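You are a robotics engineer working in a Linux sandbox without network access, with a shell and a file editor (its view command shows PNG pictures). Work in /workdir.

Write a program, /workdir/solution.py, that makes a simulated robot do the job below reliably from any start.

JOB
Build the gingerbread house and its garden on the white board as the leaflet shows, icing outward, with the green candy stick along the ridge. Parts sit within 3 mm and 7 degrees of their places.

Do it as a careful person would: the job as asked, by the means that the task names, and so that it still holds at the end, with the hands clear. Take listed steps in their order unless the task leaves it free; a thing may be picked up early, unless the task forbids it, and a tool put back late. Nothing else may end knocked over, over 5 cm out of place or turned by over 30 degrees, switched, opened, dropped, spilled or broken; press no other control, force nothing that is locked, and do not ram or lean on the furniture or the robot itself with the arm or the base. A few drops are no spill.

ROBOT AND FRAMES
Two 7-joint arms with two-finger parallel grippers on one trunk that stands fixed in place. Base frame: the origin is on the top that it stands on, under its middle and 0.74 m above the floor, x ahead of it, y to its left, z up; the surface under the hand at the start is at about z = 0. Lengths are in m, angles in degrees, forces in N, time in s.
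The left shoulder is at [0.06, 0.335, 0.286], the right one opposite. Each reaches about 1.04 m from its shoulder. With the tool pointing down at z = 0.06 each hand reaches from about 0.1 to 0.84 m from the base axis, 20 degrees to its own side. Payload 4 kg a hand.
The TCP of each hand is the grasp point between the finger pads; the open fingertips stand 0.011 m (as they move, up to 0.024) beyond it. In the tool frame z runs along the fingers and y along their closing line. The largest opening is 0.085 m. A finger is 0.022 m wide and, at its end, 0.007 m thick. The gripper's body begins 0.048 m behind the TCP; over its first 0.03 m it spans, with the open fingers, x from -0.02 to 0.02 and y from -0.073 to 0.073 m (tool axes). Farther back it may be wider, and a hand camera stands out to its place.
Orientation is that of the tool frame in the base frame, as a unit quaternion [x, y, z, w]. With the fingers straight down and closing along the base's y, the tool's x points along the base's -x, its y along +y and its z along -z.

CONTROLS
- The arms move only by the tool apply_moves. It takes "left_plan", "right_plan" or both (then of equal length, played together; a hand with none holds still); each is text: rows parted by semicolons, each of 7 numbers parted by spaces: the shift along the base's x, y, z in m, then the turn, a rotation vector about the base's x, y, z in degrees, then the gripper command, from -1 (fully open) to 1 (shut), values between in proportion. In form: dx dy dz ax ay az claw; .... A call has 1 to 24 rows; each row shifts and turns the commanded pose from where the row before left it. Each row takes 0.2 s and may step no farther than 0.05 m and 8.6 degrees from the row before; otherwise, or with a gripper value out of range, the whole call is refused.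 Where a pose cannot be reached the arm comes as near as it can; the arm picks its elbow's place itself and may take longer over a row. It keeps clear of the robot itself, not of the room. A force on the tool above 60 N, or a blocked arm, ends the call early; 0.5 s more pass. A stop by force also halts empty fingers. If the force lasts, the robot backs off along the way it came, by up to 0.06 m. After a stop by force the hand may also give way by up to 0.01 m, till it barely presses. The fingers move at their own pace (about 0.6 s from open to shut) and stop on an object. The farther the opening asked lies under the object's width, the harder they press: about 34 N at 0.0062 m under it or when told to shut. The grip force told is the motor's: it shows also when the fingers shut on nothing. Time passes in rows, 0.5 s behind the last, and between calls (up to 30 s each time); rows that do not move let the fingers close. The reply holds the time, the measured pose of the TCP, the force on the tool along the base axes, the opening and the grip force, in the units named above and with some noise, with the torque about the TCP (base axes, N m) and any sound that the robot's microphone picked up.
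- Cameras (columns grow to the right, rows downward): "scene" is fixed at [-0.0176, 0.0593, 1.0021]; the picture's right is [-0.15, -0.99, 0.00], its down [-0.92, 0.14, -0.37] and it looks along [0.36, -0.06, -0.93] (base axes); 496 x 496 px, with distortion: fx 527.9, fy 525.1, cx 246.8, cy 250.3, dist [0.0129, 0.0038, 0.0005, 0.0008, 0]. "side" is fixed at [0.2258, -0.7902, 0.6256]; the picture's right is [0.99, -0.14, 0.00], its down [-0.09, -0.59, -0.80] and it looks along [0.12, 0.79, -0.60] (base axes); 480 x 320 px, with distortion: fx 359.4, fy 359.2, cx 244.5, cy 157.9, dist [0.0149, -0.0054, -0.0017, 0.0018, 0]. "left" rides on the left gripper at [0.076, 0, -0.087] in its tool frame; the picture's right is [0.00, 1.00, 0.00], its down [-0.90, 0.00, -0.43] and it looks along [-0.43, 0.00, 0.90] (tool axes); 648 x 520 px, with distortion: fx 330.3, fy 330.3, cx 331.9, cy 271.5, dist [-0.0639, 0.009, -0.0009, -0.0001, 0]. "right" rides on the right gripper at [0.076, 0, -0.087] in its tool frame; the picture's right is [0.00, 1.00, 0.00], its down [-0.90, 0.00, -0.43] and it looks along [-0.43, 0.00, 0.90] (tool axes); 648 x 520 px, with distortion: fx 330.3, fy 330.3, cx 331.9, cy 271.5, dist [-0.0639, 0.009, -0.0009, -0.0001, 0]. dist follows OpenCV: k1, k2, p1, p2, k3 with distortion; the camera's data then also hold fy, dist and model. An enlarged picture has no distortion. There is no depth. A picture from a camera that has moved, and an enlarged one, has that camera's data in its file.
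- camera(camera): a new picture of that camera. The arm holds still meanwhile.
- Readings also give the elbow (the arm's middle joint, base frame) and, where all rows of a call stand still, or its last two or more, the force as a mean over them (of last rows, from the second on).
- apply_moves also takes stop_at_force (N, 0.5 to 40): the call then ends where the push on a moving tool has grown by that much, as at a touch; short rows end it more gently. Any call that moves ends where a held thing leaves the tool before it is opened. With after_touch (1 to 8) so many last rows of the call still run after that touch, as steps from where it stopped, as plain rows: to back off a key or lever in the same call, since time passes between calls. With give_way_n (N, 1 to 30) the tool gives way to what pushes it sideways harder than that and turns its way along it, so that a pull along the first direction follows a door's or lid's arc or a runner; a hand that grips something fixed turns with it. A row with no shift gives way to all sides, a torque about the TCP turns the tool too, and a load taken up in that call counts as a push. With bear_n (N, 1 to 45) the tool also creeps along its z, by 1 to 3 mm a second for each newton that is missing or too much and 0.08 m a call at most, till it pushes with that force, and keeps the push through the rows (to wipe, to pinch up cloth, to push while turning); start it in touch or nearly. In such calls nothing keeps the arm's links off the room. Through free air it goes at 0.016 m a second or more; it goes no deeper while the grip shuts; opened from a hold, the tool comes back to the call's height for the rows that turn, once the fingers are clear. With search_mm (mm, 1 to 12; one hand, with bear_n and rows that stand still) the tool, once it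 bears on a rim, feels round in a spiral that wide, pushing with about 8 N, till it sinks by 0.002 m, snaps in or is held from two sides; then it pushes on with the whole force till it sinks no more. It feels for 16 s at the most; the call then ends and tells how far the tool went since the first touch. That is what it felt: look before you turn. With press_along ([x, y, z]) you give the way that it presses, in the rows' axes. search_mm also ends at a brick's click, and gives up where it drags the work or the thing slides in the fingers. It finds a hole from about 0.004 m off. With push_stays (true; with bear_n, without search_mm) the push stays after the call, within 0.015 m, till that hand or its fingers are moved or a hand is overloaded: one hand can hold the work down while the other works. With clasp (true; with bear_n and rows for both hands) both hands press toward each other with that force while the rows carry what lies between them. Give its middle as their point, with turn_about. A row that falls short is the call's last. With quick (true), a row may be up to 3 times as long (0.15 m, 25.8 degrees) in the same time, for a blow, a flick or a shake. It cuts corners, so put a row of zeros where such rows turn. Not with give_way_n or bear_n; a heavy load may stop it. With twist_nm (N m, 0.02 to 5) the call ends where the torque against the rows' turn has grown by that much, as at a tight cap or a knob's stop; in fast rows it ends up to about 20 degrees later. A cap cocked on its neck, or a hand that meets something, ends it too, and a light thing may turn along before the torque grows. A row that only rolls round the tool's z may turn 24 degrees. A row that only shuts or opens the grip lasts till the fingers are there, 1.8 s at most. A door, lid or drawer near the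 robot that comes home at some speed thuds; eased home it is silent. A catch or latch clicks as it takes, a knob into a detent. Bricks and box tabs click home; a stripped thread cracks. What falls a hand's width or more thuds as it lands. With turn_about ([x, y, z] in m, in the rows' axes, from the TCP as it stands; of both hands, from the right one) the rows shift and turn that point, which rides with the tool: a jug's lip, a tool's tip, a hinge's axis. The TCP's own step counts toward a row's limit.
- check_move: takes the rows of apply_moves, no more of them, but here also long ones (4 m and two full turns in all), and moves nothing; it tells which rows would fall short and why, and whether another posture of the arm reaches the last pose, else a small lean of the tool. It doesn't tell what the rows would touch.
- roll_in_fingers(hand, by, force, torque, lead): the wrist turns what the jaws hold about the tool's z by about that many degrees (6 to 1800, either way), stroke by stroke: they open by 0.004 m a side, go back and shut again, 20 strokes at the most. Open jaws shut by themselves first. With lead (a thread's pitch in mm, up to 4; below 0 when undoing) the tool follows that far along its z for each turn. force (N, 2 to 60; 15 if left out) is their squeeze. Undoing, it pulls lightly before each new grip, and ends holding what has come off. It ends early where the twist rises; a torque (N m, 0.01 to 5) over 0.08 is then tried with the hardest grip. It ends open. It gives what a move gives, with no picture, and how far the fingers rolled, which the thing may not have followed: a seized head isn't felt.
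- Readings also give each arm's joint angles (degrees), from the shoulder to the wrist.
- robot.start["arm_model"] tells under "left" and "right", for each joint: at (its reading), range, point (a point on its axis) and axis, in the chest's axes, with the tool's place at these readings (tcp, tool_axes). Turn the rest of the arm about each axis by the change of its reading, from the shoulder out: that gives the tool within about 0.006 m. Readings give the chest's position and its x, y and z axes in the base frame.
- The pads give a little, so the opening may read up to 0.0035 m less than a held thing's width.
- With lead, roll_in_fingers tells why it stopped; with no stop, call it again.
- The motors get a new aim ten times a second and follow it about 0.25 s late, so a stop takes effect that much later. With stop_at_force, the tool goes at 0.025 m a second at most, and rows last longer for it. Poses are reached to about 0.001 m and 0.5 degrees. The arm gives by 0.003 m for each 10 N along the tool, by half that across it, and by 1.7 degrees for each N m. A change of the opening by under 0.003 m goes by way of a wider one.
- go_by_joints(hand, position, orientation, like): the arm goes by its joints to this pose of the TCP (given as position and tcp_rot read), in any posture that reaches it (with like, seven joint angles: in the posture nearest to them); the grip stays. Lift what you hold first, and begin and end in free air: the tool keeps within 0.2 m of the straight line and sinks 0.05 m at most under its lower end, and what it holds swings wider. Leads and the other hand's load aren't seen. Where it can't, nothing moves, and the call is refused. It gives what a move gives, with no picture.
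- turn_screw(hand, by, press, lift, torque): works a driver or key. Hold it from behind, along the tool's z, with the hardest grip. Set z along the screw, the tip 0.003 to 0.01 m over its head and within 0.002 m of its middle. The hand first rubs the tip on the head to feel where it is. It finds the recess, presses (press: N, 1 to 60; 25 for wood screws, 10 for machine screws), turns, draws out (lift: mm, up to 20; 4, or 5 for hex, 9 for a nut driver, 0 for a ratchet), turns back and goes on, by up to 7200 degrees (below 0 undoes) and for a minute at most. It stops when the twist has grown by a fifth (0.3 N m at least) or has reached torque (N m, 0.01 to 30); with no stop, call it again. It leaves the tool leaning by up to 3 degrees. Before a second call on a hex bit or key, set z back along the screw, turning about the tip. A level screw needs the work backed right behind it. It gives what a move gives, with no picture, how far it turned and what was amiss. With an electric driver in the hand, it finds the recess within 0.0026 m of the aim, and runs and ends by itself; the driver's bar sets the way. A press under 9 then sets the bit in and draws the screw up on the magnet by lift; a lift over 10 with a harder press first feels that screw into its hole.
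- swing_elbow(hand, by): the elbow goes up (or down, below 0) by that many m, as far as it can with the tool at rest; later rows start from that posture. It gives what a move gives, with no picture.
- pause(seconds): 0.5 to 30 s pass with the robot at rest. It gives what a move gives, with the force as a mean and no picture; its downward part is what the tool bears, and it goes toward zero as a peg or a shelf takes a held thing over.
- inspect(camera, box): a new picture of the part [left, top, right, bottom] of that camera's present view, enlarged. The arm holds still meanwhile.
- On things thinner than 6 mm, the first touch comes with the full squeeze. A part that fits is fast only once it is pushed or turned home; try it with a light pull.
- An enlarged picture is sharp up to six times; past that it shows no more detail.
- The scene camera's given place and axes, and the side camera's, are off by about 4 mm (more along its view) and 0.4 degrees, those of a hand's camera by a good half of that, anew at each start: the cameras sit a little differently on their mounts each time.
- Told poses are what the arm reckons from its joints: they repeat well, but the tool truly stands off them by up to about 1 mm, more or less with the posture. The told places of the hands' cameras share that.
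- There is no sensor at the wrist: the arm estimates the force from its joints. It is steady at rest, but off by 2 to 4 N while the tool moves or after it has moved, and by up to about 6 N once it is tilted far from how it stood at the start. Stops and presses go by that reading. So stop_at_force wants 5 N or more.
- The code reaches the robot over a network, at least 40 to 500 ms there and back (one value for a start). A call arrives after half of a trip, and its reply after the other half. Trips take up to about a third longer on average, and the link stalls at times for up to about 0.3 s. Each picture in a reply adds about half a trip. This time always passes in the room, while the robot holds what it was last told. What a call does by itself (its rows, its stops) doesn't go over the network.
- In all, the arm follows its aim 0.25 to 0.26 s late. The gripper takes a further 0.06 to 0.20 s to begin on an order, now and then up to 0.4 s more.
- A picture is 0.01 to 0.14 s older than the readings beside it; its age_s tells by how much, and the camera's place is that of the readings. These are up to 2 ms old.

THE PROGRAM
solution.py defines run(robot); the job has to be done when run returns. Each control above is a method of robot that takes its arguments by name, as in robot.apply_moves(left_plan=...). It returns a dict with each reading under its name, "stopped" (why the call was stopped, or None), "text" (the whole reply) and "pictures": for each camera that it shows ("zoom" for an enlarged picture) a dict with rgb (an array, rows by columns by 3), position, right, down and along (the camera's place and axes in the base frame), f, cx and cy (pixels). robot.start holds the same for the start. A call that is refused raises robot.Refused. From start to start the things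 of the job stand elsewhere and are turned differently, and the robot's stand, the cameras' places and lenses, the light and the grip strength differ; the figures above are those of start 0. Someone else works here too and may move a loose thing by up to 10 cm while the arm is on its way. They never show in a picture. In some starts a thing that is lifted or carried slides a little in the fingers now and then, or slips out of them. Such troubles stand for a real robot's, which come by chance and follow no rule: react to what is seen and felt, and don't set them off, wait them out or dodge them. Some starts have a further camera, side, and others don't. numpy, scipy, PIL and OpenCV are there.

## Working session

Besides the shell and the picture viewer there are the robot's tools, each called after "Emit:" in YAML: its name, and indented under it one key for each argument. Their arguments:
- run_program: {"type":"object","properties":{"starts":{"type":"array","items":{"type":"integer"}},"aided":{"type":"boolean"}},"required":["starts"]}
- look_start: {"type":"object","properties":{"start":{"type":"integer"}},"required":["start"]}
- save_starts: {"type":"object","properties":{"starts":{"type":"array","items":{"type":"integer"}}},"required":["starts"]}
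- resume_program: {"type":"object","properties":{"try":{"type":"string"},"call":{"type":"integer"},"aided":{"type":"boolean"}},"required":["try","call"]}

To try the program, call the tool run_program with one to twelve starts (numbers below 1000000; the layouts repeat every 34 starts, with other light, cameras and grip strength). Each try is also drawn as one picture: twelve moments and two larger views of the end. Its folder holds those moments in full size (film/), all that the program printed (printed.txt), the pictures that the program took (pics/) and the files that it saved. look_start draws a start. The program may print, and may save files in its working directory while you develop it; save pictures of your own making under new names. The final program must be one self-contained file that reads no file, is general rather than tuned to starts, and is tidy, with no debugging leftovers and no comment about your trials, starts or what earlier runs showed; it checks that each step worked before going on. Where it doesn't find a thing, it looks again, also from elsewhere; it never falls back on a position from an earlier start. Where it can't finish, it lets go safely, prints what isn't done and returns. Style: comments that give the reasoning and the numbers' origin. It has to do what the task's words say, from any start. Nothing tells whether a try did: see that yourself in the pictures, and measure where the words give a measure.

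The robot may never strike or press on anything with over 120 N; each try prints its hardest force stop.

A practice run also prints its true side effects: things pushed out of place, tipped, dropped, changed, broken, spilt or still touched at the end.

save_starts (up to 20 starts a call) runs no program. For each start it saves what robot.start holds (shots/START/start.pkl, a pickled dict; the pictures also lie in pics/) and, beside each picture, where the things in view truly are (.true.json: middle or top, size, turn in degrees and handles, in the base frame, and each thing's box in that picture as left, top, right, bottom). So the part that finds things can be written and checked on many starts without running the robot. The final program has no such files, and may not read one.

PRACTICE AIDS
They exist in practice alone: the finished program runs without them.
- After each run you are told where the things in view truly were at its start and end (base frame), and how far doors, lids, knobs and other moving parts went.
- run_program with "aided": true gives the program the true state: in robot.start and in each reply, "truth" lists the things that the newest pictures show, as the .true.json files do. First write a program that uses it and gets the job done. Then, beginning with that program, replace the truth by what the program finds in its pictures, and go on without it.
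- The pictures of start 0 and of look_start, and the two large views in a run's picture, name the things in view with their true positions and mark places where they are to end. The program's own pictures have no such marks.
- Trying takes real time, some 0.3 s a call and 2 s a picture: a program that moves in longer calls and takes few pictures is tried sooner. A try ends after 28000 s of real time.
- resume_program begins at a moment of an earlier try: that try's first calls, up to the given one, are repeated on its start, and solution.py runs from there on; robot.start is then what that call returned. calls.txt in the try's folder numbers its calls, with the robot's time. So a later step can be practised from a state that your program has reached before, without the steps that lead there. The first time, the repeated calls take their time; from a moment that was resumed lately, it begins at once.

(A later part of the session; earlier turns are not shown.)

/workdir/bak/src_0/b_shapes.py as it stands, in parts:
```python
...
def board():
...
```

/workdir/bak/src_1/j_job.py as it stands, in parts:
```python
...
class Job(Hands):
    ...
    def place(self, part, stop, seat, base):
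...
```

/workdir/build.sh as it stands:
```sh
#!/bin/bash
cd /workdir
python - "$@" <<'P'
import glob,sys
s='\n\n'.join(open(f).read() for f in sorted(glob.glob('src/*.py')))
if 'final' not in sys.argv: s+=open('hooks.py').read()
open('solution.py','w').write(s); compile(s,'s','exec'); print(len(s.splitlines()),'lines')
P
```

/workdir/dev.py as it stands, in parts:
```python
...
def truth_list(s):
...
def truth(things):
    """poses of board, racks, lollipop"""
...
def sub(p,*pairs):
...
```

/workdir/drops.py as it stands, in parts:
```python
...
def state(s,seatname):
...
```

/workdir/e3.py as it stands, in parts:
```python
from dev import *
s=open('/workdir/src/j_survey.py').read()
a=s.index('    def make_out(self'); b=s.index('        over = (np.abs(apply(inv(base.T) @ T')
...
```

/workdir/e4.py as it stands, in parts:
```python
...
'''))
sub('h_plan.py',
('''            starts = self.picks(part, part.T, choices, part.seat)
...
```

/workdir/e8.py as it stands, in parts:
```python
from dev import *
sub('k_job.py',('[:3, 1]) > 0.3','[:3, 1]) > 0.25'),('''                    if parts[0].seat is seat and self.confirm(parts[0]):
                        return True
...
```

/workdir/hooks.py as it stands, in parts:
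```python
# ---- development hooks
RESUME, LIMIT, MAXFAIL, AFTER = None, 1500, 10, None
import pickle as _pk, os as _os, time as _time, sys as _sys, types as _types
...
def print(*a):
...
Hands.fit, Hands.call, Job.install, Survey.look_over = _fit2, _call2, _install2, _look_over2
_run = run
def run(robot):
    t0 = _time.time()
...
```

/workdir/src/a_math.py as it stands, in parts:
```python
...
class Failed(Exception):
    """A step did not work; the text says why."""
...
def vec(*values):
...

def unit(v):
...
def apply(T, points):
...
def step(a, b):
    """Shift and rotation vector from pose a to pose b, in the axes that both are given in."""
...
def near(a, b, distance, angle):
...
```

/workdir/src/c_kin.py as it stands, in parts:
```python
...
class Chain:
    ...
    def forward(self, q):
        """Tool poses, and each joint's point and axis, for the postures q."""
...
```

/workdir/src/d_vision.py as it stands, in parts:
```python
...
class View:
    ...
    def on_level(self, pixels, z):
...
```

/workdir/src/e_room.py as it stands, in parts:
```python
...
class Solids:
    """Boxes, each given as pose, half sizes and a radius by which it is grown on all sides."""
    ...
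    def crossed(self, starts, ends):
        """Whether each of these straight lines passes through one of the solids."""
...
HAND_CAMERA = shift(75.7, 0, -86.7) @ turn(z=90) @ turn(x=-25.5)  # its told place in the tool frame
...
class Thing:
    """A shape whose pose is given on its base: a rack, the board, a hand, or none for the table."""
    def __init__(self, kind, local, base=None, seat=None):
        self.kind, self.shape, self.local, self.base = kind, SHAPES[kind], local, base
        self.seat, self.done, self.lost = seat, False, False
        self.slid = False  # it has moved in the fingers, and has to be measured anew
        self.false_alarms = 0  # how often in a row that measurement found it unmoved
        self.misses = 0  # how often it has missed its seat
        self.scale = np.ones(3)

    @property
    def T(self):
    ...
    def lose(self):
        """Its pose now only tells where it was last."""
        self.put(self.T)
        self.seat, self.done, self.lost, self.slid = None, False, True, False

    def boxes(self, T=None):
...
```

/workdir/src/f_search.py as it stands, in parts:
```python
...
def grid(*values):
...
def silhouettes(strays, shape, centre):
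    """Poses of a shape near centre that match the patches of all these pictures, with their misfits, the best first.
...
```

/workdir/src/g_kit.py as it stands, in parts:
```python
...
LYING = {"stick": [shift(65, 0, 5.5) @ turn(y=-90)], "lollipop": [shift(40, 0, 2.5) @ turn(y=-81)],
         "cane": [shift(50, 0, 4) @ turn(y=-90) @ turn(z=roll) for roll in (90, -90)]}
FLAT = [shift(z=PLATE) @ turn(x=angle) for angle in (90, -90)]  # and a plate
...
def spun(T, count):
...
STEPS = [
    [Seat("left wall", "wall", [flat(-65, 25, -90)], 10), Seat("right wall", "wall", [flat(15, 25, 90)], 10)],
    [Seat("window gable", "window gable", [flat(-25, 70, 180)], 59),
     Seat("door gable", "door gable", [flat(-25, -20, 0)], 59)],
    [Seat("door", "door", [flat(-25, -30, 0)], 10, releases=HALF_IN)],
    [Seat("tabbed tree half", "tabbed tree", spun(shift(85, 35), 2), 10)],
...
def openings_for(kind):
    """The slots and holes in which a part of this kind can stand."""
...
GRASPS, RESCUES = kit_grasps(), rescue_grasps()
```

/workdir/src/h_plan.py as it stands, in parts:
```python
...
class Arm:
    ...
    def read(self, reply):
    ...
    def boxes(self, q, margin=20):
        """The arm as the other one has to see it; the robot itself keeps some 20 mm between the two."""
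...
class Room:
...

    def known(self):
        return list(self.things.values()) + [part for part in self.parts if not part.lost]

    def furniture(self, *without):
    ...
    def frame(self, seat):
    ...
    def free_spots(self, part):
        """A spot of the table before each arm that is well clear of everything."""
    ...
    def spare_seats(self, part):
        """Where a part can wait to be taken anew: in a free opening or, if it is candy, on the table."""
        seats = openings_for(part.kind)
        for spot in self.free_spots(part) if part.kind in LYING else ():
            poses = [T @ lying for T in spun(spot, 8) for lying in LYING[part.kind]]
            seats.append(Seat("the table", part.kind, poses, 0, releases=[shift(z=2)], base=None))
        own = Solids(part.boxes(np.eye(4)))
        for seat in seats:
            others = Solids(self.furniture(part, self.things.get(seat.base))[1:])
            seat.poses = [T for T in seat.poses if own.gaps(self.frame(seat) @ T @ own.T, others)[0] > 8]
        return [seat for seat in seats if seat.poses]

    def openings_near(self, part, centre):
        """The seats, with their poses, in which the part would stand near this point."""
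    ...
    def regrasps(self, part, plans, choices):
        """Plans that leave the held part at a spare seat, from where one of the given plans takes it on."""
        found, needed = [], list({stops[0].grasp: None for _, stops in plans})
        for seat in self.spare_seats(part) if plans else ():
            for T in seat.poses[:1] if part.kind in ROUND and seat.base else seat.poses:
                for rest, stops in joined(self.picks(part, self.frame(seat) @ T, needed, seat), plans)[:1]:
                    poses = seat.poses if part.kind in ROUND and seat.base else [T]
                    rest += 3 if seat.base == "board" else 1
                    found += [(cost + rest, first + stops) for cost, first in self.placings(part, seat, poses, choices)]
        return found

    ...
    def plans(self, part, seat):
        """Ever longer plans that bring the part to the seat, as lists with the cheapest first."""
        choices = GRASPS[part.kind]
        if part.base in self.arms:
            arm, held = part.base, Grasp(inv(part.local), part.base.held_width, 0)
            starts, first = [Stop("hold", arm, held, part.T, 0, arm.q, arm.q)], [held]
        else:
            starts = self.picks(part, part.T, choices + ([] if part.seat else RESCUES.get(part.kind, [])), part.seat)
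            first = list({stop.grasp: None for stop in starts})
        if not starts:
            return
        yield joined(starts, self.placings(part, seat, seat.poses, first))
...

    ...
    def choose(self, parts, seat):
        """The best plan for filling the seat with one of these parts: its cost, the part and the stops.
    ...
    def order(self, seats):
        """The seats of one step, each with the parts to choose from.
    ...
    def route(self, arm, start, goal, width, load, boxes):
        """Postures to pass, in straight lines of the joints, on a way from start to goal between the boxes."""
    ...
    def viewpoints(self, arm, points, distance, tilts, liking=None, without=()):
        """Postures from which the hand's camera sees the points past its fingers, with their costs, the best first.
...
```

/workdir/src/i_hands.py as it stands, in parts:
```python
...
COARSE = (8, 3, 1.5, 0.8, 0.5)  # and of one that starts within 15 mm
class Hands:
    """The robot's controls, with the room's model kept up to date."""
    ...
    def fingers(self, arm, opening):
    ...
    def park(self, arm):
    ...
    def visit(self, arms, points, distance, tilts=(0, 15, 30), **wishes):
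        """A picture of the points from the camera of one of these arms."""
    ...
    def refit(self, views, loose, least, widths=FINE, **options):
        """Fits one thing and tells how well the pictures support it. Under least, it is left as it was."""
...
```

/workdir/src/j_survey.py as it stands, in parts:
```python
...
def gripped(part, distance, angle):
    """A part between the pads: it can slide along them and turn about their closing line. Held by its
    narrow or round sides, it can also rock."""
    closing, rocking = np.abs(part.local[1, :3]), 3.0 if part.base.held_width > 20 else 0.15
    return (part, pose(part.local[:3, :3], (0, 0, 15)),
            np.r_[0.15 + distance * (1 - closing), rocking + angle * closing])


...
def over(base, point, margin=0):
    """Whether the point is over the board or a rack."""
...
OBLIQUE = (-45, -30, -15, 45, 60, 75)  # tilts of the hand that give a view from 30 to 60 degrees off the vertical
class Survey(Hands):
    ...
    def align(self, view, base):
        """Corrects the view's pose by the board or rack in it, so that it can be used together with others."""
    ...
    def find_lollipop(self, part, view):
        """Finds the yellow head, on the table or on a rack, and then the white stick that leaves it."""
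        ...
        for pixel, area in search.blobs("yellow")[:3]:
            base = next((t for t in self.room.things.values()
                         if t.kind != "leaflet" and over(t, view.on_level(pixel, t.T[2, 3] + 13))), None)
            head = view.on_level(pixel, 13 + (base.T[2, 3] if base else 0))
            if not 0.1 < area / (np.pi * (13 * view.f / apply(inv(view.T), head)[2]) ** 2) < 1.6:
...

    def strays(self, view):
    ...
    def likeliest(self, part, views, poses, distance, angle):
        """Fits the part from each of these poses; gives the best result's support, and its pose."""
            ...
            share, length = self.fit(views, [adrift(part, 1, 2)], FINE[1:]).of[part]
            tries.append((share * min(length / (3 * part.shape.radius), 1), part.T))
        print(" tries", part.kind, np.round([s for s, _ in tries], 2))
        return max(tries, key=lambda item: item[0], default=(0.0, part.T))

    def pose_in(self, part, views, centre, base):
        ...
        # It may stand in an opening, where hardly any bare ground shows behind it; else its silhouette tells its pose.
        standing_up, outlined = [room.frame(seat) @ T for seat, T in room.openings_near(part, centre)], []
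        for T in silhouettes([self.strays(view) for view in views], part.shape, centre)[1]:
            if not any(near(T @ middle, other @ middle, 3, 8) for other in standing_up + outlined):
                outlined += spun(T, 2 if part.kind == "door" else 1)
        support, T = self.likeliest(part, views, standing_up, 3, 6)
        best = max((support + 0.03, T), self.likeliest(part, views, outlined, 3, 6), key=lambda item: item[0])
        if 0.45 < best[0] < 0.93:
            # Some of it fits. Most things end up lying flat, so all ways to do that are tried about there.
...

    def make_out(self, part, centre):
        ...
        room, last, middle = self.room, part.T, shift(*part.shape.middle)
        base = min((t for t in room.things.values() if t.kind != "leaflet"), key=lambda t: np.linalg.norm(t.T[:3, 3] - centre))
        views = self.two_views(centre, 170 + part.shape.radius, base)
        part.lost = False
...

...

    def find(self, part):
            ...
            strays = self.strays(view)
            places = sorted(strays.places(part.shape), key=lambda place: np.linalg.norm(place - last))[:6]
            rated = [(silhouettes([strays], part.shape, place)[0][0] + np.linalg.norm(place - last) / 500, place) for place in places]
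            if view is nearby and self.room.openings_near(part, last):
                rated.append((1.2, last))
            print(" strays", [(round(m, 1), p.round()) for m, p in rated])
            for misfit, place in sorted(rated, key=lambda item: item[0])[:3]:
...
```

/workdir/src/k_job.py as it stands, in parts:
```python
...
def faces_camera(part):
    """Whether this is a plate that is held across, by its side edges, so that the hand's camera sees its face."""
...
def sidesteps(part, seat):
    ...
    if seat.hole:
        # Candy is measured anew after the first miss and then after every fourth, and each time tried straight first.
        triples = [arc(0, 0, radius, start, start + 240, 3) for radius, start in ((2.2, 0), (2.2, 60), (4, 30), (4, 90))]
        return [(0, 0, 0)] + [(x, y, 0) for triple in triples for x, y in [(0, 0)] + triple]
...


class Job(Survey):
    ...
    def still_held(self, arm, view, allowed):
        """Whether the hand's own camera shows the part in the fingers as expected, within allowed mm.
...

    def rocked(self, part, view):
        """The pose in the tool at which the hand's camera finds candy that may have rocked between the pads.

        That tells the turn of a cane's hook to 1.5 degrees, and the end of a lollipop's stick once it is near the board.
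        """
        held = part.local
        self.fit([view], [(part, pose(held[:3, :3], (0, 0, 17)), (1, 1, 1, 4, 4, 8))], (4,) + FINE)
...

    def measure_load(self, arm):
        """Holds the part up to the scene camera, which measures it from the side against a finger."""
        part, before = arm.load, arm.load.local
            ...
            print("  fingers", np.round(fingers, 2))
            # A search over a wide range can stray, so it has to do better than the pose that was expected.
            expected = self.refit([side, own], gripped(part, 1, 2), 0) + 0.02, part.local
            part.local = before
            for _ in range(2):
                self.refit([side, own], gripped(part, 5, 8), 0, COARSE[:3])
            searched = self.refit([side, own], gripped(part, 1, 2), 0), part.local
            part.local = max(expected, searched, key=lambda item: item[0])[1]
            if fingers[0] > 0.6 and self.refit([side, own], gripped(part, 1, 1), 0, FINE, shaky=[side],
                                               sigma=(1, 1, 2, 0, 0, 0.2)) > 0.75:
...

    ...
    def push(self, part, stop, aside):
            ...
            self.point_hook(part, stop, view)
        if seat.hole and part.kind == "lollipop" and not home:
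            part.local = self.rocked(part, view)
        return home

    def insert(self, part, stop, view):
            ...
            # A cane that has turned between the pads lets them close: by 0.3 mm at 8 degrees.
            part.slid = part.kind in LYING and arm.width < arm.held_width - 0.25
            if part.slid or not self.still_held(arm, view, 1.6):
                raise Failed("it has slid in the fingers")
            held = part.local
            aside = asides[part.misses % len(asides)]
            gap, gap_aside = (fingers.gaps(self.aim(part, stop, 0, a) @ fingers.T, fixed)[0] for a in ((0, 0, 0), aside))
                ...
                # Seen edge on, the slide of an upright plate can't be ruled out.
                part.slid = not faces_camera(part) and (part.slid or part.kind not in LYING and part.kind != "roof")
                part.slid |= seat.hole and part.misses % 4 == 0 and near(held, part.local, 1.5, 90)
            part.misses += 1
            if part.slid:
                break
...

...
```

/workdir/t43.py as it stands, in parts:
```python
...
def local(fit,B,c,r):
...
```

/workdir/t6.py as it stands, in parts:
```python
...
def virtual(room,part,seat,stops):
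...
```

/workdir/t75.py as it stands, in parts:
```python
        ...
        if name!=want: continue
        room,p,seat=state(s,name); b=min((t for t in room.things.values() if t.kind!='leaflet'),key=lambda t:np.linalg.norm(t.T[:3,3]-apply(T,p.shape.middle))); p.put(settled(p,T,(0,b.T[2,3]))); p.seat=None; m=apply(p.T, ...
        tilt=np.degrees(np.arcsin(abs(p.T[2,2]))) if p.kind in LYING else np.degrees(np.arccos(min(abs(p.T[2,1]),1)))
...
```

```bash
cd /workdir && export OMP_NUM_THREADS=1 && cat > e5.py <<'E'
from dev import *
sub('e_room.py',
('''        self.misses = 0  # how often it has missed its seat
''','''        self.misses = 0  # how often it has missed its seat
        self.astray = False  # it was lost once, and may lie awkwardly
'''),
('''        self.seat, self.done, self.lost, self.slid = None, False, True, False
''','''        self.seat, self.done, self.lost, self.astray, self.slid = None, False, True, True, False
'''))
sub('h_plan.py',
('''choices + ([] if part.seat else RESCUES.get(part.kind, [])), part.seat)''','''choices + RESCUES.get(part.kind, []) * part.astray, part.seat)'''),
('''        """Where a part can wait to be taken anew: in a free opening or, if it is candy, on the table."""
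        seats = openings_for(part.kind)
        for spot in self.free_spots(part) if part.kind in LYING else ():
            poses = [T @ lying for T in spun(spot, 8) for lying in LYING[part.kind]]
''','''        """Where a part can wait to be taken anew: in a free opening or, if it is candy or has fallen, on the table."""
        seats = openings_for(part.kind)
        for spot in self.free_spots(part) if part.kind in LYING or part.astray else ():
            poses = [T @ lying for T in spun(spot, 8) for lying in LYING.get(part.kind, FLAT)]
'''),
('''                    rest += 3 if seat.base == "board" else 1
''','''                    rest += 3 if seat.base == "board" else 1 if seat.base or part.kind in LYING else 4
'''))
sub('j_survey.py',
('''        support, T = self.likeliest(part, views, standing_up, 3, 6)
        best = max((support + 0.03, T), self.likeliest(part, views, outlined, 3, 6), key=lambda item: item[0])
''','''        support, T = self.likeliest(part, views, standing_up, 3, 6)
        best = max((support + 0.03, T), self.likeliest(part, views, outlined, 3, 6), key=lambda item: item[0])
'''),
('''        standing_up, outlined = [room.frame(seat) @ T for seat, T in room.openings_near(part, centre)], []
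''','''        standing_up = [room.frame(seat) @ T for seat, T in room.openings_near(part, centre)]
        outlined = [part.T] * (np.linalg.norm(apply(part.T, part.shape.middle) - centre) < 15)
'''),
('''            tries.append((share * min(length / (3 * part.shape.radius), 1), part.T))
''','''            middle = apply(part.T, part.shape.middle)
            sunk = any(over(base, middle) and middle[2] < base.T[2, 3] for base in self.room.bases())
            tries.append((share * min(length / (3 * part.shape.radius), 1) * (not sunk), part.T))
'''),
('''        base = min((t for t in room.things.values() if t.kind != "leaflet"), key=lambda t: np.linalg.norm(t.T[:3, 3] - centre))
''','''        base = min(room.bases(), key=lambda thing: np.linalg.norm(thing.T[:3, 3] - centre))
'''),
('''            base = next((t for t in self.room.things.values()
                         if t.kind != "leaflet" and over(t, view.on_level(pixel, t.T[2, 3] + 13))), None)
''','''            base = next((t for t in self.room.bases() if over(t, view.on_level(pixel, t.T[2, 3] + 13))), None)
'''),
('''            places = sorted(strays.places(part.shape), key=lambda place: np.linalg.norm(place - last))[:6]
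            rated = [(silhouettes([strays], part.shape, place)[0][0] + np.linalg.norm(place - last) / 500, place) for place in places]
            if view is nearby and self.room.openings_near(part, last):
                rated.append((1.2, last))
''','''            places = [place for place in strays.places(part.shape) if place[0] > -40]  # no hand gets behind the post
            places = sorted(places, key=lambda place: np.linalg.norm(place - last))[:6]
            rated = [(silhouettes([strays], part.shape, place)[0][0] + np.linalg.norm(place - last) / 500, place) for place in places]
            if view is nearby:  # it may have dropped straight into an opening, or lie hidden beside the house
                rated.append((1.2 if self.room.openings_near(part, last) else 2.5, last * (1, 1, 0) + (0, 0, 30)))
            if part.kind == "lollipop" and self.find_lollipop(part, view):
                rated.append((0, apply(part.T, part.shape.middle)))
                part.lose()
'''))
sub('h_plan.py',
('''    def known(self):
''','''    def bases(self):
        return [thing for thing in self.things.values() if thing.kind != "leaflet"]

    def known(self):
'''))
E
python e5.py; sed -i 's/p.seat=None; m=/p.seat=None; p.astray=True; m=/' t75.py; cat >> dev.py <<'E'
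Thing.astray=False
E
timeout 550 python t75.py "door"
```

```text
door: 0:12/ 1:20/ 2:15/ 3:18/h 4:17/ [5 z23 t0 0] [6 z3 t0 0] 7:18/ 8:8 9:13/h 10:13/h 11:19/ 12:14/h [13 z25 t0 0] 14:15/ 15:6 [16 z38 t76 0] [17 z23 t0 0] [18 z38 t90 0] 19:6/ => 14/20 110s
```

```bash
cd /workdir && export OMP_NUM_THREADS=1 && cat > e6.py <<'E'
from dev import *
sub('j_survey.py',
('''                rated.append((1.2 if self.room.openings_near(part, last) else 2.5, last * (1, 1, 0) + (0, 0, 30)))
''','''                rated.append((1.2, last) if self.room.openings_near(part, last) else (2.5, vec(*last[:2], 30)))
'''),
('''    closing, rocking = np.abs(part.local[1, :3]), 3.0 if part.base.held_width > 20 else 0.15
''','''    closing = np.abs(part.local[1, :3])
    rocking = 0.15 if part.base.held_width < 20 else max(3.0, 0.7 * angle * (part.kind in LYING))
'''))
sub('k_job.py',
('''    def rocked(self, part, view):
        """The pose in the tool at which the hand's camera finds candy that may have rocked between the pads.

        That tells the turn of a cane's hook to 1.5 degrees, and the end of a lollipop's stick once it is near the board.
        """
''','''    def rocked(self, part, view):
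        """The pose in the tool at which the hand's camera finds a cane; that tells the hook's turn to 1.5 degrees."""
'''),
('''    def measure_load(self, arm):
''','''    def gauge(self, part, views):
        """Fits a held part to views from two sides, and tells how well they support it."""
        before = part.local
        # A search over a wide range can stray, so it has to do better than the pose that was expected.
        expected = self.refit(views, gripped(part, 1, 2), 0) + 0.02, part.local
        part.local = before
        for _ in range(2):
            self.refit(views, gripped(part, 5, 8), 0, COARSE[:3])
        searched = self.refit(views, gripped(part, 1, 2), 0), part.local
        support, part.local = max(expected, searched, key=lambda item: item[0])
        return support

    def cross_check(self, part, base, own):
        """Measures candy that is held over a hole, with the other hand's camera too; tells whether that worked.

        The own camera can't tell how far away the foot is. Both views are set right by the board or rack in them.
        """
        arm, before = part.base, part.local
        other, shaft = self.room.other(arm), apply(part.T, grid([0], [0], range(0, 41, 10)))
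        sight = unit((shaft[0] - own.T[:3, 3]) * (1, 1, 0))
        try:
            side = self.visit([other], shaft, 210, OBLIQUE, liking=lambda ways: 0.4 + 0.6 * np.abs(np.cross(ways, sight)[:, 2]))
        except NoWay:
            return False
        self.align(side, base)
        self.park(other)
        if self.gauge(part, [side, own]) < 0.75:
            part.local = before
            return False
        print(" crossed", step(before, part.local).round(1))
        part.slid, arm.held_width = False, arm.width
        return True

    def measure_load(self, arm):
'''),
('''            # A search over a wide range can stray, so it has to do better than the pose that was expected.
            expected = self.refit([side, own], gripped(part, 1, 2), 0) + 0.02, part.local
            part.local = before
            for _ in range(2):
                self.refit([side, own], gripped(part, 5, 8), 0, COARSE[:3])
            searched = self.refit([side, own], gripped(part, 1, 2), 0), part.local
            part.local = max(expected, searched, key=lambda item: item[0])[1]
''','''            self.gauge(part, [side, own])
'''),
('''        if seat.hole and part.kind == "lollipop" and not home:
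            part.local = self.rocked(part, view)
''',''),
('''            part.slid = part.kind in LYING and arm.width < arm.held_width - 0.25
            if part.slid or not self.still_held(arm, view, 1.6):
                raise Failed("it has slid in the fingers")
            held = part.local
''','''            part.slid = part.kind in LYING and arm.width < arm.held_width - 0.25 or not self.still_held(arm, view, 1.6)
            checked = (seat.hole and (part.slid or part.misses or part.kind == "lollipop")
                       and self.cross_check(part, self.room.things[seat.base], view))
            if part.slid:
                raise Failed("it has slid in the fingers")
'''),
('''                part.slid = not faces_camera(part) and (part.slid or part.kind not in LYING and part.kind != "roof")
                part.slid |= seat.hole and part.misses % 4 == 0 and near(held, part.local, 1.5, 90)
''','''                part.slid = not faces_camera(part) and (part.slid or part.kind not in LYING and part.kind != "roof")
                if seat.hole:
                    part.slid = not checked and part.misses % 4 == 0 and (part.misses > 0 or part.kind == "lollipop")
'''))
E
python e6.py; cat mk.sh; sed -n 1,200p mock.py | cut -c1-240
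```

```text
#!/bin/bash
# mk.sh start ONLY events...
s=$1; o=$2; shift 2
echo "== $s $o $*: $(ONLY="$o" timeout 560 python mock.py $s "$@" 2>&1 | grep -v '^$' | tail -8 | cut -c1-170 | tr '\n' '|')"
grep "made out\|strays\|plan \|measured" runs/999_start$s/out.txt | cut -c1-210 | tail -${TAIL:-7}
"""kinematic stand-in for the robot: python mock.py start [event ...]; events: slide:N drop:N move:N (N = number of the grip)"""
import os,sys,types,shutil,time
import dev as D
from dev import np,cv2,Rotation,shift,turn,inv,apply,pose,vec,flat,unit
def surface(shape):
    pts=[np.linspace(a,b,int(np.linalg.norm(a-b))+2) for a,b in shape.edges]
    if len(shape.faces)<70 or shape is D.SHAPES['roof']:
        loops=shape.faces[0][0]; g=D.grid(np.arange(-70,70,2.),np.arange(-10,110,2.))
        ins=np.array([cv2.pointPolygonTest(loops[0][:,[0,2]].astype(np.float32),tuple(p),False)>0 for p in g])
        pts+=[np.insert(g[ins],1,y,1) for y in (-3.3,3.3)]
    return np.vstack(pts)
SURF={k:surface(s) for k,s in D.SHAPES.items() if k not in D.REST_HEIGHT}
class Mock:
    class Refused(Exception): pass
    def __init__(s,n,events):
        s.start=D.start(n); s.w=D.true_room(n); s.events=events; s.clock=0; s.grips=0; s.rng=np.random.default_rng(n+int(os.environ.get('SEED',0))); s.timer=None
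        for a in s.w.arms: a.read(s.start); a.grip=0
        s.arms={a.name:a for a in s.w.arms}; s.warned=set()
    def reply(s,stopped=None):
        r={'clock':s.clock,'stopped':stopped,'text':'','pictures':{}}
        for h,a in s.arms.items():
            r.update({h+'_position':a.T[:3,3]/1000,h+'_tcp_rot':Rotation.from_matrix(a.T[:3,:3]).as_quat(),h+'_joint angles':a.q,h+'_gripper_width':a.width/1000,h+'_ft_force':[0,0,0],h+'_grasp_force':a.grip})
        return r
    def claw(s,a,c):
        w=85*(1-c)/2
        if a.load:
            if w>a.width:
                p=a.load; a.load=None; a.grip=0; a.width=w
                if p.base is a:
                    p.put(p.T)
                    for b in s.w.things.values():
                        if b.kind!='leaflet' and (np.abs(apply(inv(b.T)@p.T,p.shape.middle)[:2])<b.shape.corners.max(0)[:2]).all(): p.put(p.T,b)
                    for seat in D.SEATS.values():
                        if seat.kind==p.kind=='stick' and p.base is s.w.things['board'] and p.T[2,3]>100: p.local=shift(z=-4.5)@p.local
                        elif seat.kind==p.kind and p.base is s.w.things['board'] and D.near(p.local,seat.releases[-1]@seat.poses[0],3,3): p.local=seat.poses[0]
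            return
        if w<a.width-.01:
            tip=D.finger_tip(w)
            for p in s.w.parts:
                x=apply(inv(a.T)@p.T,SURF[p.kind]); x=x[(abs(x[:,0])<11)&(x[:,2]<tip)&(x[:,2]>tip-37)&(abs(x[:,1])<a.width/2+.5)]
                if len(x) and np.ptp(x[:,1])>w:
                    a.load=p; a.width=np.ptp(x[:,1]); a.grip=7; p.put(a.T@shift(y=-(x[:,1].max()+x[:,1].min())/2)@inv(a.T)@p.T,a); s.grips+=1; s.timer=14; return
        a.width=w
    def event(s,a):
        p=a.load
        for e in s.events:
            k,n=e.split(':')[:2]
            if n=='c':
                if p.kind!='cane' or hasattr(p,'tw'): continue
                p.tw=1
            elif int(n)!=s.grips: continue
            if k=='slide': p.put(shift(z=-7)@p.T,a)
            if k=='twist':
                t=float((e.split(':')+['14'])[2]); p.local=p.local@shift(11)@turn(z=t)@shift(-11); a.width-=t*t/200
            if k=='move':
                b=s.w.things[(e.split(':')+['board'])[2].replace('_',' ')]; b.local=shift(-50,20)@b.local@turn(z=12)
            if k=='drop':
                a.load=None; a.grip=0; a.width=85*(1-a.c)/2; c=apply(p.T,p.shape.middle); fixed=D.Solids(s.w.furniture(p)[1:]); own=D.Solids(p.boxes(np.eye(4)))
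                mode=(e.split(':')+['table'])[2]; slabs=[t for t in s.w.things.values() if t.kind!='leaflet']; others=D.Solids([b for t in s.w.known() if t is not p and t not in slabs for b in t.boxes()]+D.POST)
                for j in range(9999):
                    T=flat(*(c[:2]+s.rng.normal(0,30+j/20,2)),s.rng.uniform(0,360))@(D.LYING[p.kind][s.rng.integers(len(D.LYING[p.kind]))] if p.kind in D.LYING else shift(z=3.3)@turn(x=s.rng.choice([90,-90]))@shift(*-p.shape.middle))
                    m=apply(T,p.shape.middle)
                    if mode=='table' and own.gaps(T@own.T,fixed)[0]>8 and T[0,3]>130 and T[0,3]<520: break
                    if mode!='table':
                        b=next((b for b in slabs if (np.abs(apply(inv(b.T),m)[:2])<b.shape.corners.max(0)[:2]+(-5 if mode=='top' else 15)).all()),None)
                        if not b: continue
                        T=shift(z=b.T[2,3])@T
                        if mode=='lean':
                            T=shift(*m[:2],m[2]+b.T[2,3]*.55)@turn(*s.rng.normal(0,20,2))@shift(*-m[:2],-m[2]-b.T[2,3])@T
                            if not 0<own.gaps(T@own.T,fixed)[0]<1.5 or not 0<apply(T,p.shape.corners)[:,2].min()<1.5: continue
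                        if own.gaps(T@own.T,others)[0]>8: break
                p.put(T); print('mock: dropped',p.kind,T[:3,3].round(),T[2,:3].round(1)); return 'lost'
    def apply_moves(s,**k):
        plans={h:np.array([r.split() for r in k[h+'_plan'].split(';')],float) for h in s.arms if h+'_plan' in k}
        for h,rows in plans.items():
            if len(rows)>24 or np.linalg.norm(rows[:,:3],axis=1).max()>.05 or np.linalg.norm(rows[:,3:6],axis=1).max()>8.6: raise s.Refused('row')
            a=s.arms[h]; qs=[]
            for r in rows:
                a.T=D.moved(a.T,r[:6]*(1000,1000,1000,1,1,1)); q,ok=a.chain.refine(a.q[None],a.T[None],5); a.q=q[0]; a.c=r[6]; s.claw(a,r[6]); s.clock+=.2; qs.append(a.q)
                if a.load and s.timer is not None and r[:3].any():
                    s.timer-=1
                    if s.timer==0 and s.event(a): return s.reply('the held thing left')
            g=a.gaps(np.array(qs),D.Solids(s.w.furniture(*[p for p in s.w.parts if p is a.load or np.linalg.norm(apply(p.T,p.shape.middle)-a.T[:3,3])<p.shape.radius+25])),a.width).min()
            if g<-1.5: print('mock: collision',h,round(g,1),'at',round(s.clock))
        s.clock+=.7; return s.reply()
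    def check_move(s,**k): return {'text':''}
    def picture(s,name,box=None):
        p=dict(s.start['pictures'][name]); p['dist']=None; size=vec(*p['rgb'].shape[1::-1])
        if name in s.arms:
            T=s.arms[name].T@D.HAND_CAMERA; p.update(position=T[:3,3]/1000,right=T[:3,0],down=T[:3,1],along=T[:3,2])
        if box:
            z=size[0]/(box[2]-box[0]); p.update(f=p['f']*z,cx=(p['cx']-box[0])*z,cy=(p['cy']-box[1])*z)
        q=dict(p,rgb=np.zeros((int(2*size[1]),int(2*size[0]),3),np.uint8),f=2*p['f'],cx=2*p['cx']+.5,cy=2*p['cy']+.5); v=D.View(q,name); E=inv(v.T)
        bodies=[(t.shape,t.T) for t in s.w.known()]+[(s.w.backdrop,np.eye(4))]
        for a in s.w.arms: bodies+=[(D.finger_pads(a.width),a.T),(D.finger_bodies(a.width-.01),a.T)]
        for t in s.w.parts:
            if t.kind not in D.LYING:
                ice=D.Shape()
                for y in (-3.5,3.5)[:2 if 'tree' in t.kind or t.kind=='fence' else 1]:
                    for z in (12,22): ice.block((-10,y-.3,z+t.shape.middle[2]-17),(10,y+.3,z+t.shape.middle[2]-14),'white')
                bodies.append((ice.finish(),t.T))
        near,which,mat=D.render(v,[(sh,E@T) for sh,T in bodies])
        im=np.array([c[0] for c in D.COLOURS.values()],np.float32)[mat]
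        gy,gx=np.gradient(near); n=np.dstack([gx*v.f,gy*v.f,near+1e-9]); im*=np.where(which<0,1,.85+.15*unit(n)@unit(vec(.5,.6,.6)))[...,None]
        for j,(sh,T) in enumerate(bodies):
            for m in sh.marks:
                k=np.zeros(which.shape,np.uint8); cv2.fillPoly(k,[np.round(np.clip(v.project(apply(T,m)),-9e3,9e3)*16).astype(np.int32)],1,shift=4); im[(k>0)&(which==j)]*=.4
        p['rgb']=np.clip(cv2.GaussianBlur(cv2.resize(im,None,fx=.5,fy=.5,interpolation=cv2.INTER_AREA),(0,0),.6)+s.rng.normal(0,1.5,p['rgb'].shape),0,255).astype(np.uint8); return p
    def camera(s,camera): return {'pictures':{camera:s.picture(camera)},'text':''}
    def inspect(s,camera,box): return {'pictures':{'zoom':s.picture(camera,box)},'text':''}
if __name__=='__main__':
    n=int(sys.argv[1]); d=f'/workdir/runs/999_start{n}'; shutil.rmtree(d,ignore_errors=True); os.makedirs(d); os.chdir(d)
    R=Mock(n,sys.argv[2:]); M=types.ModuleType('solution'); exec(compile(open('/workdir/solution.py').read(),'solution.py','exec'),M.__dict__)
    if 'ONLY' in os.environ:
        keep=os.environ['ONLY'].split(','); M.STEPS[:]=[g for g in M.STEPS if any(k in s.name for s in g for k in keep)]
    M.run(R); B=R.w.things['board']; bad=[]
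    for g in M.STEPS:
        for seat in g:
            e=min((D.apart(B.T@T@shift(*p.shape.middle),p.T@shift(*p.shape.middle))[0] for p in R.w.parts if p.kind==seat.kind for T in seat.poses))
            if e>2.5: bad.append((seat.name,round(e,1),[(inv(B.T)@p.T@shift(*p.shape.middle))[:3,3].round(1) for p in R.w.parts if p.kind==seat.kind]))
    print('mock',n,'clock',round(R.clock),'bad',bad)
```

```bash
cd /workdir && export OMP_NUM_THREADS=1 && python - <<'E'
from dev import *
sub('k_job.py',('''        # Candy is measured anew after the first miss and then after every fourth, and each time tried straight first.
''','''        # Candy is measured anew after a miss, so every fourth try is straight again.
'''))
B={s:tuple(truth(truth_list(s))['board'][:2,3].round().astype(int).tolist()) for s in range(34)}
h=open('hooks.py').read()
h=h.replace('_run = run\n','''_BOARDS = %r
DROPS = {1: {"cane": 0.6, "fence": 0.5}, 3: {"cane": 1, "pointed tree": 0.5}, 6: {"lollipop": 0.6, "door": 0.5}, 10: {"stick": 0.5, "fence": 1},
         12: {"lollipop": 1, "tabbed tree": 0.6}, 15: {"cane": 0.3, "stick": 0.8}, 16: {"door": 0.7, "cane": 0.8}, 18: {"wall": 0.3, "lollipop": 0.3},
         22: {"door gable": 0.6, "stick": 0.25}}
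_play, _todo = Hands.play, []
def _play2(self, arm, poses, **o):
    if not _todo and "board" in self.room.things and not self.room.unknown:
        xy = self.room.things["board"].T[:2, 3]
        _todo.append(dict(DROPS.get(min(_BOARDS, key=lambda k: np.linalg.norm(xy - _BOARDS[k])), {})))
    part = arm.load
    if part and _todo and part.kind in _todo[0] and not o and len(poses) > 10 and _sys._getframe(2).f_code.co_name == "leave":
        k = int(_todo[0].pop(part.kind) * (len(poses) - 1))
        _play(self, arm, poses[:k + 1])
        claw, arm.load = arm.claw, None
        print("FORCED DROP", part.kind, part.T[:3, 3].round())
        self.fingers(arm, arm.width + 12)
        arm.claw = claw
        _play(self, arm, [arm.T, arm.T])
        arm.load = part
        return _play(self, arm, [arm.T] + poses[k:k + 4])
    return _play(self, arm, poses, **o)
Hands.play = _play2
_install3 = Job.install
Job.install = lambda self, seat, parts: _install3(self, seat, parts) or bool(DROPS) and seat.kind in ("fence", "door", "tabbed tree", "pointed tree", "stick", "cane")
_run = run
''' % B)
h=h.replace("RESUME, LIMIT, MAXFAIL, AFTER = None, 1500, 10, None","RESUME, LIMIT, MAXFAIL, AFTER = None, 1700, 14, None")
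open('hooks.py','w').write(h)
E
./build.sh && (TAIL=14 ./mk.sh 5 "wall,gable,roof,cane" twist:c:14 > o1.txt & TAIL=14 ./mk.sh 11 "wall,gable,roof,fence,cane" > o2.txt; wait); cat o1.txt o2.txt; grep -h "crossed\|lollipop \[" runs/999_start{5,11}/out.txt | cut -c1-160
```

```text
2736 lines
== 5 wall,gable,roof,cane twist:c:14: mock: collision right -6.9 at 236|171 !! left cane: it has slid in the fingers|287 the house and its garden are built|mock 5 clock 478 bad []|
  38    73 f11 plan left wall 0.4 [('leave', 'right', 'left wall')] 6.6 [ 0.  0. -1.] [ 0.  0. 40.]
  57   100 f19 plan right wall 1.2 [('leave', 'right', 'right wall')] 6.6 [-0.26  0.   -0.97] [24.  0. 40.]
  77   128 f28 plan window gable 0.4 [('leave', 'right', 'window gable')] 6.6 [ 0.  0. -1.] [ 0.  0. 76.]
  97   159 f36 plan door gable 0.3 [('leave', 'right', 'door gable')] 6.6 [ 0.  0. -1.] [ 0.  0. 76.]
 116   184 f44 plan right roof 0.4 [('leave', 'right', 'right roof')] 6.6 [ 0.  0. -1.] [ 0.  0. 67.]
 136   210 f53 plan left roof 3.1 [('leave', 'right', 'left roof')] 6.6 [ 0.  0. -1.] [ 0.  0. 67.]
 155   237 f62 plan left cane 1.5 [('leave', 'left', 'left cane')] 30.4 [ 0.   -0.34 -0.94] [11.  2. 54.]
 176   279 f73  measured [  0.1  -0.5   0.6   3.4   0.7 -11.2]
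 176   279 f73 plan left cane 0.8 [('leave', 'left', 'left cane')] 29.33483277696989 [-0.06 -0.32 -0.94] [11.  2. 54.]
 188   296 f81 plan right cane 2.8 [('leave', 'right', 'a hole of the small rack'), ('take', 'left', 'a hole of the small rack'), ('leave', 'left', 'right cane')] 8 [ 0.  0. -1.] [10.  0. 61.]
 222   360 f96 plan right cane 1.4 [('leave', 'left', 'right cane')] 30.4 [ 0.    0.34 -0.94] [11. -2. 54.]
 245   399 f107 plan lollipop 4.1 [('leave', 'right', 'lollipop')] 26 [-0.5  -0.5  -0.71] [-2. -2. 63.]
 260   427 f114  measured [-0.4 -0.2  1.1  0.2 -0.2  0.1]
 260   427 f114 plan lollipop 0.1 [('leave', 'right', 'lollipop')] 24.528292515251035 [-0.5  -0.5  -0.71] [-2. -2. 64.]
== 11 wall,gable,roof,fence,cane : mock: collision left -6.8 at 251|285 the house and its garden are built|mock 11 clock 448 bad []|
  39    75 f11 plan left wall 1.2 [('leave', 'right', 'left wall')] 6.6 [ 0.26  0.   -0.97] [-24.   0.  40.]
  58   101 f20 plan right wall 0.3 [('leave', 'right', 'right wall')] 6.6 [ 0.  0. -1.] [ 0.  0. 40.]
  78   129 f29 plan window gable 0.3 [('leave', 'right', 'window gable')] 6.6 [ 0.  0. -1.] [ 0.  0. 76.]
  98   157 f37 plan door gable 0.8 [('leave', 'right', 'door gable')] 6.6 [-0.26  0.   -0.97] [-2.  0. 76.]
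 118   186 f45 plan left roof 0.4 [('leave', 'right', 'left roof')] 6.6 [ 0.  0. -1.] [ 0.  0. 67.]
 137   213 f54 plan right roof 3.2 [('leave', 'left', 'right roof')] 6.6 [ 0.  0. -1.] [ 0.  0. 67.]
 161   252 f63 plan left fence 2.2 [('leave', 'left', 'left fence')] 56 [ 0.  0. -1.] [ 0.  0. 10.]
 182   280 f72 plan right fence 2.1 [('leave', 'left', 'right fence')] 6.6 [ 0.26  0.   -0.97] [-12.   0.  17.]
 201   303 f81 plan left cane 2.1 [('leave', 'left', 'left cane')] 30.4 [ 0.   -0.17 -0.98] [11.  3. 54.]
 223   341 f92 plan right cane 2.1 [('leave', 'right', 'right cane')] 30.4 [ 0.    0.71 -0.71] [11.  1. 55.]
 247   384 f103 plan lollipop 4.6 [('leave', 'right', 'lollipop')] 26 [-0.71  0.41 -0.58] [-4.  2. 64.]
 259   404 f110  measured [-0.3 -0.   0.7 -0.9 -1.  -1.1]
 259   404 f110 plan lollipop 0.2 [('leave', 'right', 'lollipop')] 24.538877627764716 [-0.69  0.42 -0.58] [-3.  2. 64.]
  38    73 f11 lollipop [ 106. -411.   13.] 0.3 [0.8  0.58 0.15] [ 0.2  0.   0.2 -0.   0.3 -0. ] [  1.   206.71]
 212   349 f91  crossed [ 0.3  2.3  0.8 -1.2 -0.2 -0.3]
 271   454 f122  crossed [ 0.7 -0.  -1.1  0.1 -0.2  0.2]
  39    75 f11 lollipop [ 215. -515.   13.] 0.3 [-0.99  0.07  0.15] [ 0.1  0.2  0.1  0.4 -0.4  2.1] [  1.   236.15]
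 269   427 f118  crossed [ 0.1 -0.  -0.   0.2 -0.2  0.2]
```

```bash
cd /workdir && awk '$1>=164 && $1<=176' runs/999_start5/out.txt | cut -c1-150;  awk '$1>=262 && $1<=275' runs/999_start5/out.txt | cut -c1-150; cat ov.py
```

```text
 164   258 f63   refit small rack 1.0 665 [ 1.1 -0.8 -0.7  0.  -0.1  0.1]
 164   258 f64   refit small rack 1.0 666 [ 0. -0. -0.  0.  0. -0.]
 164   258 f65   refit cane 0.97 101 [ 0.1  0.   0.   0.1 -0.1 -0. ]
 166   263 f65  at [ 0.  0. -0.  0. -0.  0.]
 167   263 f65  grip 30.4 24.4 30.3 7.0
 171   271 f66   refit board 1.0 675 [-0.3 -0.2 -0.3 -0.2  0.2  0.2]
 171   271 f67   refit board 1.0 668 [ 0.  -0.1  0.3  0.  -0.  -0. ]
 171   271 f67 !! left cane: it has slid in the fingers
 176   279 f68   fingers [  0.95 220.34]
 176   279 f69   refit cane 1.0 218 [ 2.9 -0.4  1.3  2.9  1.  -9.6]
 176   279 f70   refit cane 1.0 218 [  2.8  -0.4   1.3   3.5   0.7 -11. ]
 176   279 f71   refit cane 1.0 218 [-0.1 -0.1  0.   0.8 -0.3 -1.2]
 176   279 f72   refit cane 1.0 218 [-0.  -0.  -0.   0.2 -0.1 -0.3]
 176   279 f73   refit cane 0.99 222 [-0.1  0.1  0.   0.5 -0.2 -1.6]
 176   279 f73  measured [  0.1  -0.5   0.6   3.4   0.7 -11.2]
 176   279 f73 plan left cane 0.8 [('leave', 'left', 'left cane')] 29.33483277696989 [-0.06 -0.32 -0.94] [11.  2. 54.]
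 263   431 f115   refit board 1.0 532 [ 0.9 -0.2  0.   0.1 -0.   0. ]
 263   431 f116   refit board 1.0 533 [ 0.1 -0.   0.1  0.   0.  -0. ]
 263   431 f117  held 1.0 211 0.5 0.4 False
 267   442 f118   refit board 0.99 876 [-0.6 -0.2 -0.7 -0.3 -0.2 -0.2]
 271   454 f119   refit lollipop 0.98 432 [ 0.7 -0.  -1.1  0.1 -0.2  0.2]
 271   454 f120   refit lollipop 0.97 443 [ 0.7 -0.  -1.  -0.3  0.2 -0.3]
 271   454 f121   refit lollipop 0.97 443 [-0.   0.   0.  -0.1  0.2 -0.2]
 271   454 f122   refit lollipop 0.98 442 [ 0.   0.  -0.  -0.   0.1 -0.1]
 271   454 f122  crossed [ 0.7 -0.  -1.1  0.1 -0.2  0.2]
 274   458 f122   line [0 0 0] [ 0. -0. -0.]
"""ov.py cols run:start:fit[:view] ... : model outline (as before the fit) over the picture, zoomed on the fitted thing"""
from dev import *
ims=[]; cols=int(sys.argv[1]); size=1400//cols
for a in sys.argv[2:]:
    p=list(map(int,a.split(':')))+[0]; H,views,loose,w,rest=lf(*p[:3]); view=views[p[3]]; part=loose[0][0]
    for t in H.room.parts+list(H.room.things.values()): t.scale=np.ones(3)
    fit=H.fit([view],[(t,t.local,(1e-3,)*6) for t in [part]+[H.room.things['board']]*(part.kind!='board')],(0.5,),bare=True); e=fit.edges[0]
    px=view.project(apply(part.T,part.shape.corners)); c=(px.max(0)+px.min(0))/2; R=np.ptp(px,axis=0).max()/2*1.25+25; k=size/(2*R)
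    M=np.array([[k,0,-(c[0]-R)*k],[0,k,-(c[1]-R)*k]]); im=cv2.warpAffine(view.rgb[:,:,::-1].astype(np.uint8),M,(size,size),flags=cv2.INTER_CUBIC)
    for q,b in zip(e.pixels,e.body): cv2.circle(im,tuple(np.round((M[:,:2]@q+M[:,2])*16).astype(int)),18,(0,255,0) if b==0 else (255,255,0),-1,cv2.LINE_AA,4)
    cv2.putText(im,a,(5,20),0,0.6,(255,255,0),2); ims.append(im)
ims+=[ims[0]*0]*(-len(ims)%cols)
cv2.imwrite('m.png',np.vstack([np.hstack(ims[k:k+cols]) for k in range(0,len(ims),cols)]))
```

```bash
cd /workdir && export OMP_NUM_THREADS=1 && grep -n "def virtual" -A10 t6.py; cat > t95.py <<'E'
from drops import *
from t6 import virtual
for s in map(int,sys.argv[1:]):
    room,p,seat=state(s,'left cane'); line=f'{s}:'
    if not room: continue
    for seat,ps in room.order(STEPS[-1]):
        ps=[p for p in ps if not p.done]
        if not ps: continue
        c,part,stops=room.choose(ps,seat); st=stops[-1]; arm=st.arm; other=room.other(arm)
        arm.q=st.before; arm.T=arm.chain.forward(arm.q)[0][0]; arm.load=part; arm.width=st.grasp.width; part.local=inv(st.grasp.T); part.base=arm
        shaft=apply(part.T,grid([0],[0],range(0,41,10))); sight=unit((shaft[0]-(arm.T@HAND_CAMERA)[:3,3])*(1,1,0))
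        line+=f' | {seat.name[:6]} {arm.name[0]}'
        for d in (210,330,450):
            v=room.viewpoints(other,shaft,d,OBLIQUE,liking=lambda ways: 0.4 + 0.6 * np.abs(np.cross(ways, sight)[:, 2]))
            res='--'
            for cost,q in v[:3]:
                try: room.route(other,other.q,q,36,None,room.furniture()+arm.boxes(arm.q))
                except NoWay: res='xx'; continue
                eye=(other.chain.forward(q)[0][0]@HAND_CAMERA)[:3,3]; S=Solids(room.furniture()+arm.boxes(arm.q,0)); st_=np.tile(eye,(5,1))
                hid=S.crossed(st_,shaft+12*unit(st_-shaft)).sum()
                res=f'{cost:.1f}h{hid}'; break
            line+=' '+res
        arm.load=None; arm.q=arm.parked.copy(); virtual(room,part,seat,stops)
    print(line,flush=True)
E
(timeout 560 python t95.py $(seq 0 16) > o1.txt & timeout 560 python t95.py $(seq 17 33) > o2.txt; wait); cat o1.txt o2.txt
```

```text
4:def virtual(room,part,seat,stops):
5-    part.local=seat.poses[0]; part.base=room.things['board']; part.seat=seat; part.done=True
6-    for a in room.arms: a.q=a.parked.copy()
7-    stops[-1].arm.q=stops[-1].after
8-if __name__=='__main__':
9-  for s in map(int,sys.argv[1:]) if len(sys.argv)>1 else range(34):
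10-    room=true_room(s); board=room.things['board']; line=f'{s}:'; t=time.time()
11-    for step_ in STEPS:
12-        for seat,ps in room.order(step_):
13-            ps=[p for p in ps if not p.done]
14-            if not ps: line+=' none'; continue
0: | left c l 3.9h2 1.0h0 2.0h1 | right  l -- 0.8h0 0.8h0 | lollip l 1.8h0 1.8h0 1.7h0
1: | left c l 4.1h2 1.0h0 2.0h1 | right  r -- 2.1h0 1.8h0 | lollip l 3.1h0 0.8h0 0.8h0
2: | left c r 2.3h0 1.3h0 0.8h0 | right  l -- 0.8h0 1.2h0 | lollip l 3.5h0 0.9h0 0.9h0
3: | left c l 1.6h0 1.1h0 1.3h0 | right  l -- 2.0h0 2.0h0 | lollip l 1.7h0 1.0h0 1.1h0
4: | right  r -- 1.0h0 0.9h0 | left c l -- 1.8h0 1.5h0 | lollip l 1.7h0 0.7h0 0.6h0
5: | left c l -- 1.0h0 1.0h0 | right  r -- 1.4h0 1.3h0 | lollip r 3.7h1 1.9h0 2.2h0
6: | left c l -- 1.8h0 2.8h0 | right  r -- 1.2h0 1.9h0 | lollip l 4.5h0 0.8h0 0.9h0
7: | left c r -- 2.3h0 2.3h0 | right  l -- 2.7h1 1.4h0 | lollip r 2.3h0 1.4h0 1.5h0
8: | left c l 2.4h0 2.0h0 2.8h0 | right  r -- 1.6h0 3.2h1 | lollip r 2.6h0 1.7h0 1.7h0
9: | left c r 1.6h0 0.9h0 1.6h0 | right  l -- 0.9h0 xx | lollip l -- 1.1h0 1.2h0
10: | left c l -- 1.8h0 4.2h2 | right  l -- 3.0h1 3.6h1 | lollip l 3.2h0 1.2h0 1.0h0
11: | left c l -- 3.1h0 2.8h0 | right  r 4.0h2 1.4h0 2.1h0 | lollip r 3.9h0 1.8h0 1.7h0
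12: | left c l 1.7h0 1.1h0 1.7h0 | right  r -- 1.2h0 2.0h0 | lollip r 1.8h0 1.3h0 2.0h0
13: | left c l xx 2.7h0 2.6h0 | right  r 1.9h0 1.4h0 2.0h0 | lollip l 4.2h0 1.3h0 2.4h0
14: | left c l -- 1.0h0 1.1h0 | right  r -- 2.2h0 1.4h0 | lollip r 3.0h0 1.0h0 1.0h0
15: | left c l -- 1.2h0 1.2h0 | right  r -- 2.6h0 1.5h0 | lollip l 1.7h0 0.8h0 0.8h0
16: | left c r 1.9h0 2.6h0 2.7h0 | right  r 1.9h0 1.2h0 1.6h0 | lollip r -- 1.7h0 1.7h0
17: | left c l 2.6h0 2.6h0 2.6h0 | right  r -- 1.6h0 2.8h0 | lollip r 1.2h0 1.8h0 1.7h0
18: | left c l -- 1.2h0 0.9h0 | right  r -- xx xx | lollip r 1.5h0 0.9h0 1.0h0
19: | left c l -- 1.1h0 1.0h0 | right  r -- 1.4h0 1.3h0 | lollip r 1.3h0 1.9h0 1.8h0
20: | left c l -- 1.3h0 1.8h0 | right  r -- 3.2h0 3.0h0 | lollip l 1.9h0 0.7h0 1.1h0
21: | left c l -- 1.9h0 2.0h0 | right  r -- 1.3h0 2.2h0 | lollip l -- 0.7h0 1.1h0
22: | left c l -- 1.6h0 2.2h0 | right  r 1.9h0 1.1h0 1.7h0 | lollip r -- 2.2h0 1.5h0
23: | left c l -- 1.0h0 1.0h0 | right  l -- 0.9h0 0.9h0 | lollip l 2.1h0 1.0h0 1.3h0
24: | right  l 3.5h2 1.3h0 0.9h0 | left c r 1.8h0 1.1h0 1.1h0 | lollip r 2.2h0 1.6h0 2.6h0
25: | left c l 2.5h0 1.5h0 2.0h0 | right  r -- 1.2h0 2.6h0 | lollip r 2.7h0 1.8h0 2.3h0
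26: | left c l -- 2.3h0 1.6h0 | right  r -- 1.0h0 0.8h0 | lollip r -- 1.1h0 1.2h0
27: | left c l -- 1.1h0 0.8h0 | right  r -- 1.2h0 0.9h0 | lollip r -- 1.1h0 1.2h0
28: | left c l -- 1.7h0 1.5h0 | right  r -- 1.4h0 0.9h0 | lollip r 2.9h0 1.5h0 1.0h0
29: | left c l -- 1.6h0 2.3h0 | right  r -- 1.3h0 2.9h1 | lollip r 2.4h0 1.4h0 1.8h0
30: | left c l 1.7h0 1.1h0 1.1h0 | right  l 3.6h2 2.0h0 2.0h0 | lollip r 1.8h0 0.7h0 0.9h0
31: | left c l 1.8h0 1.0h0 1.2h0 | right  r -- xx 2.5h0 | lollip r -- 1.0h0 0.9h0
32: | left c l 2.1h0 1.7h0 2.3h0 | right  l 2.2h0 2.2h0 2.2h0 | lollip r 1.5h0 0.7h0 1.1h0
33: | left c l -- 1.8h0 2.8h0 | right  r -- 1.3h0 2.2h0 | lollip l 3.7h0 0.7h0 1.1h0
```

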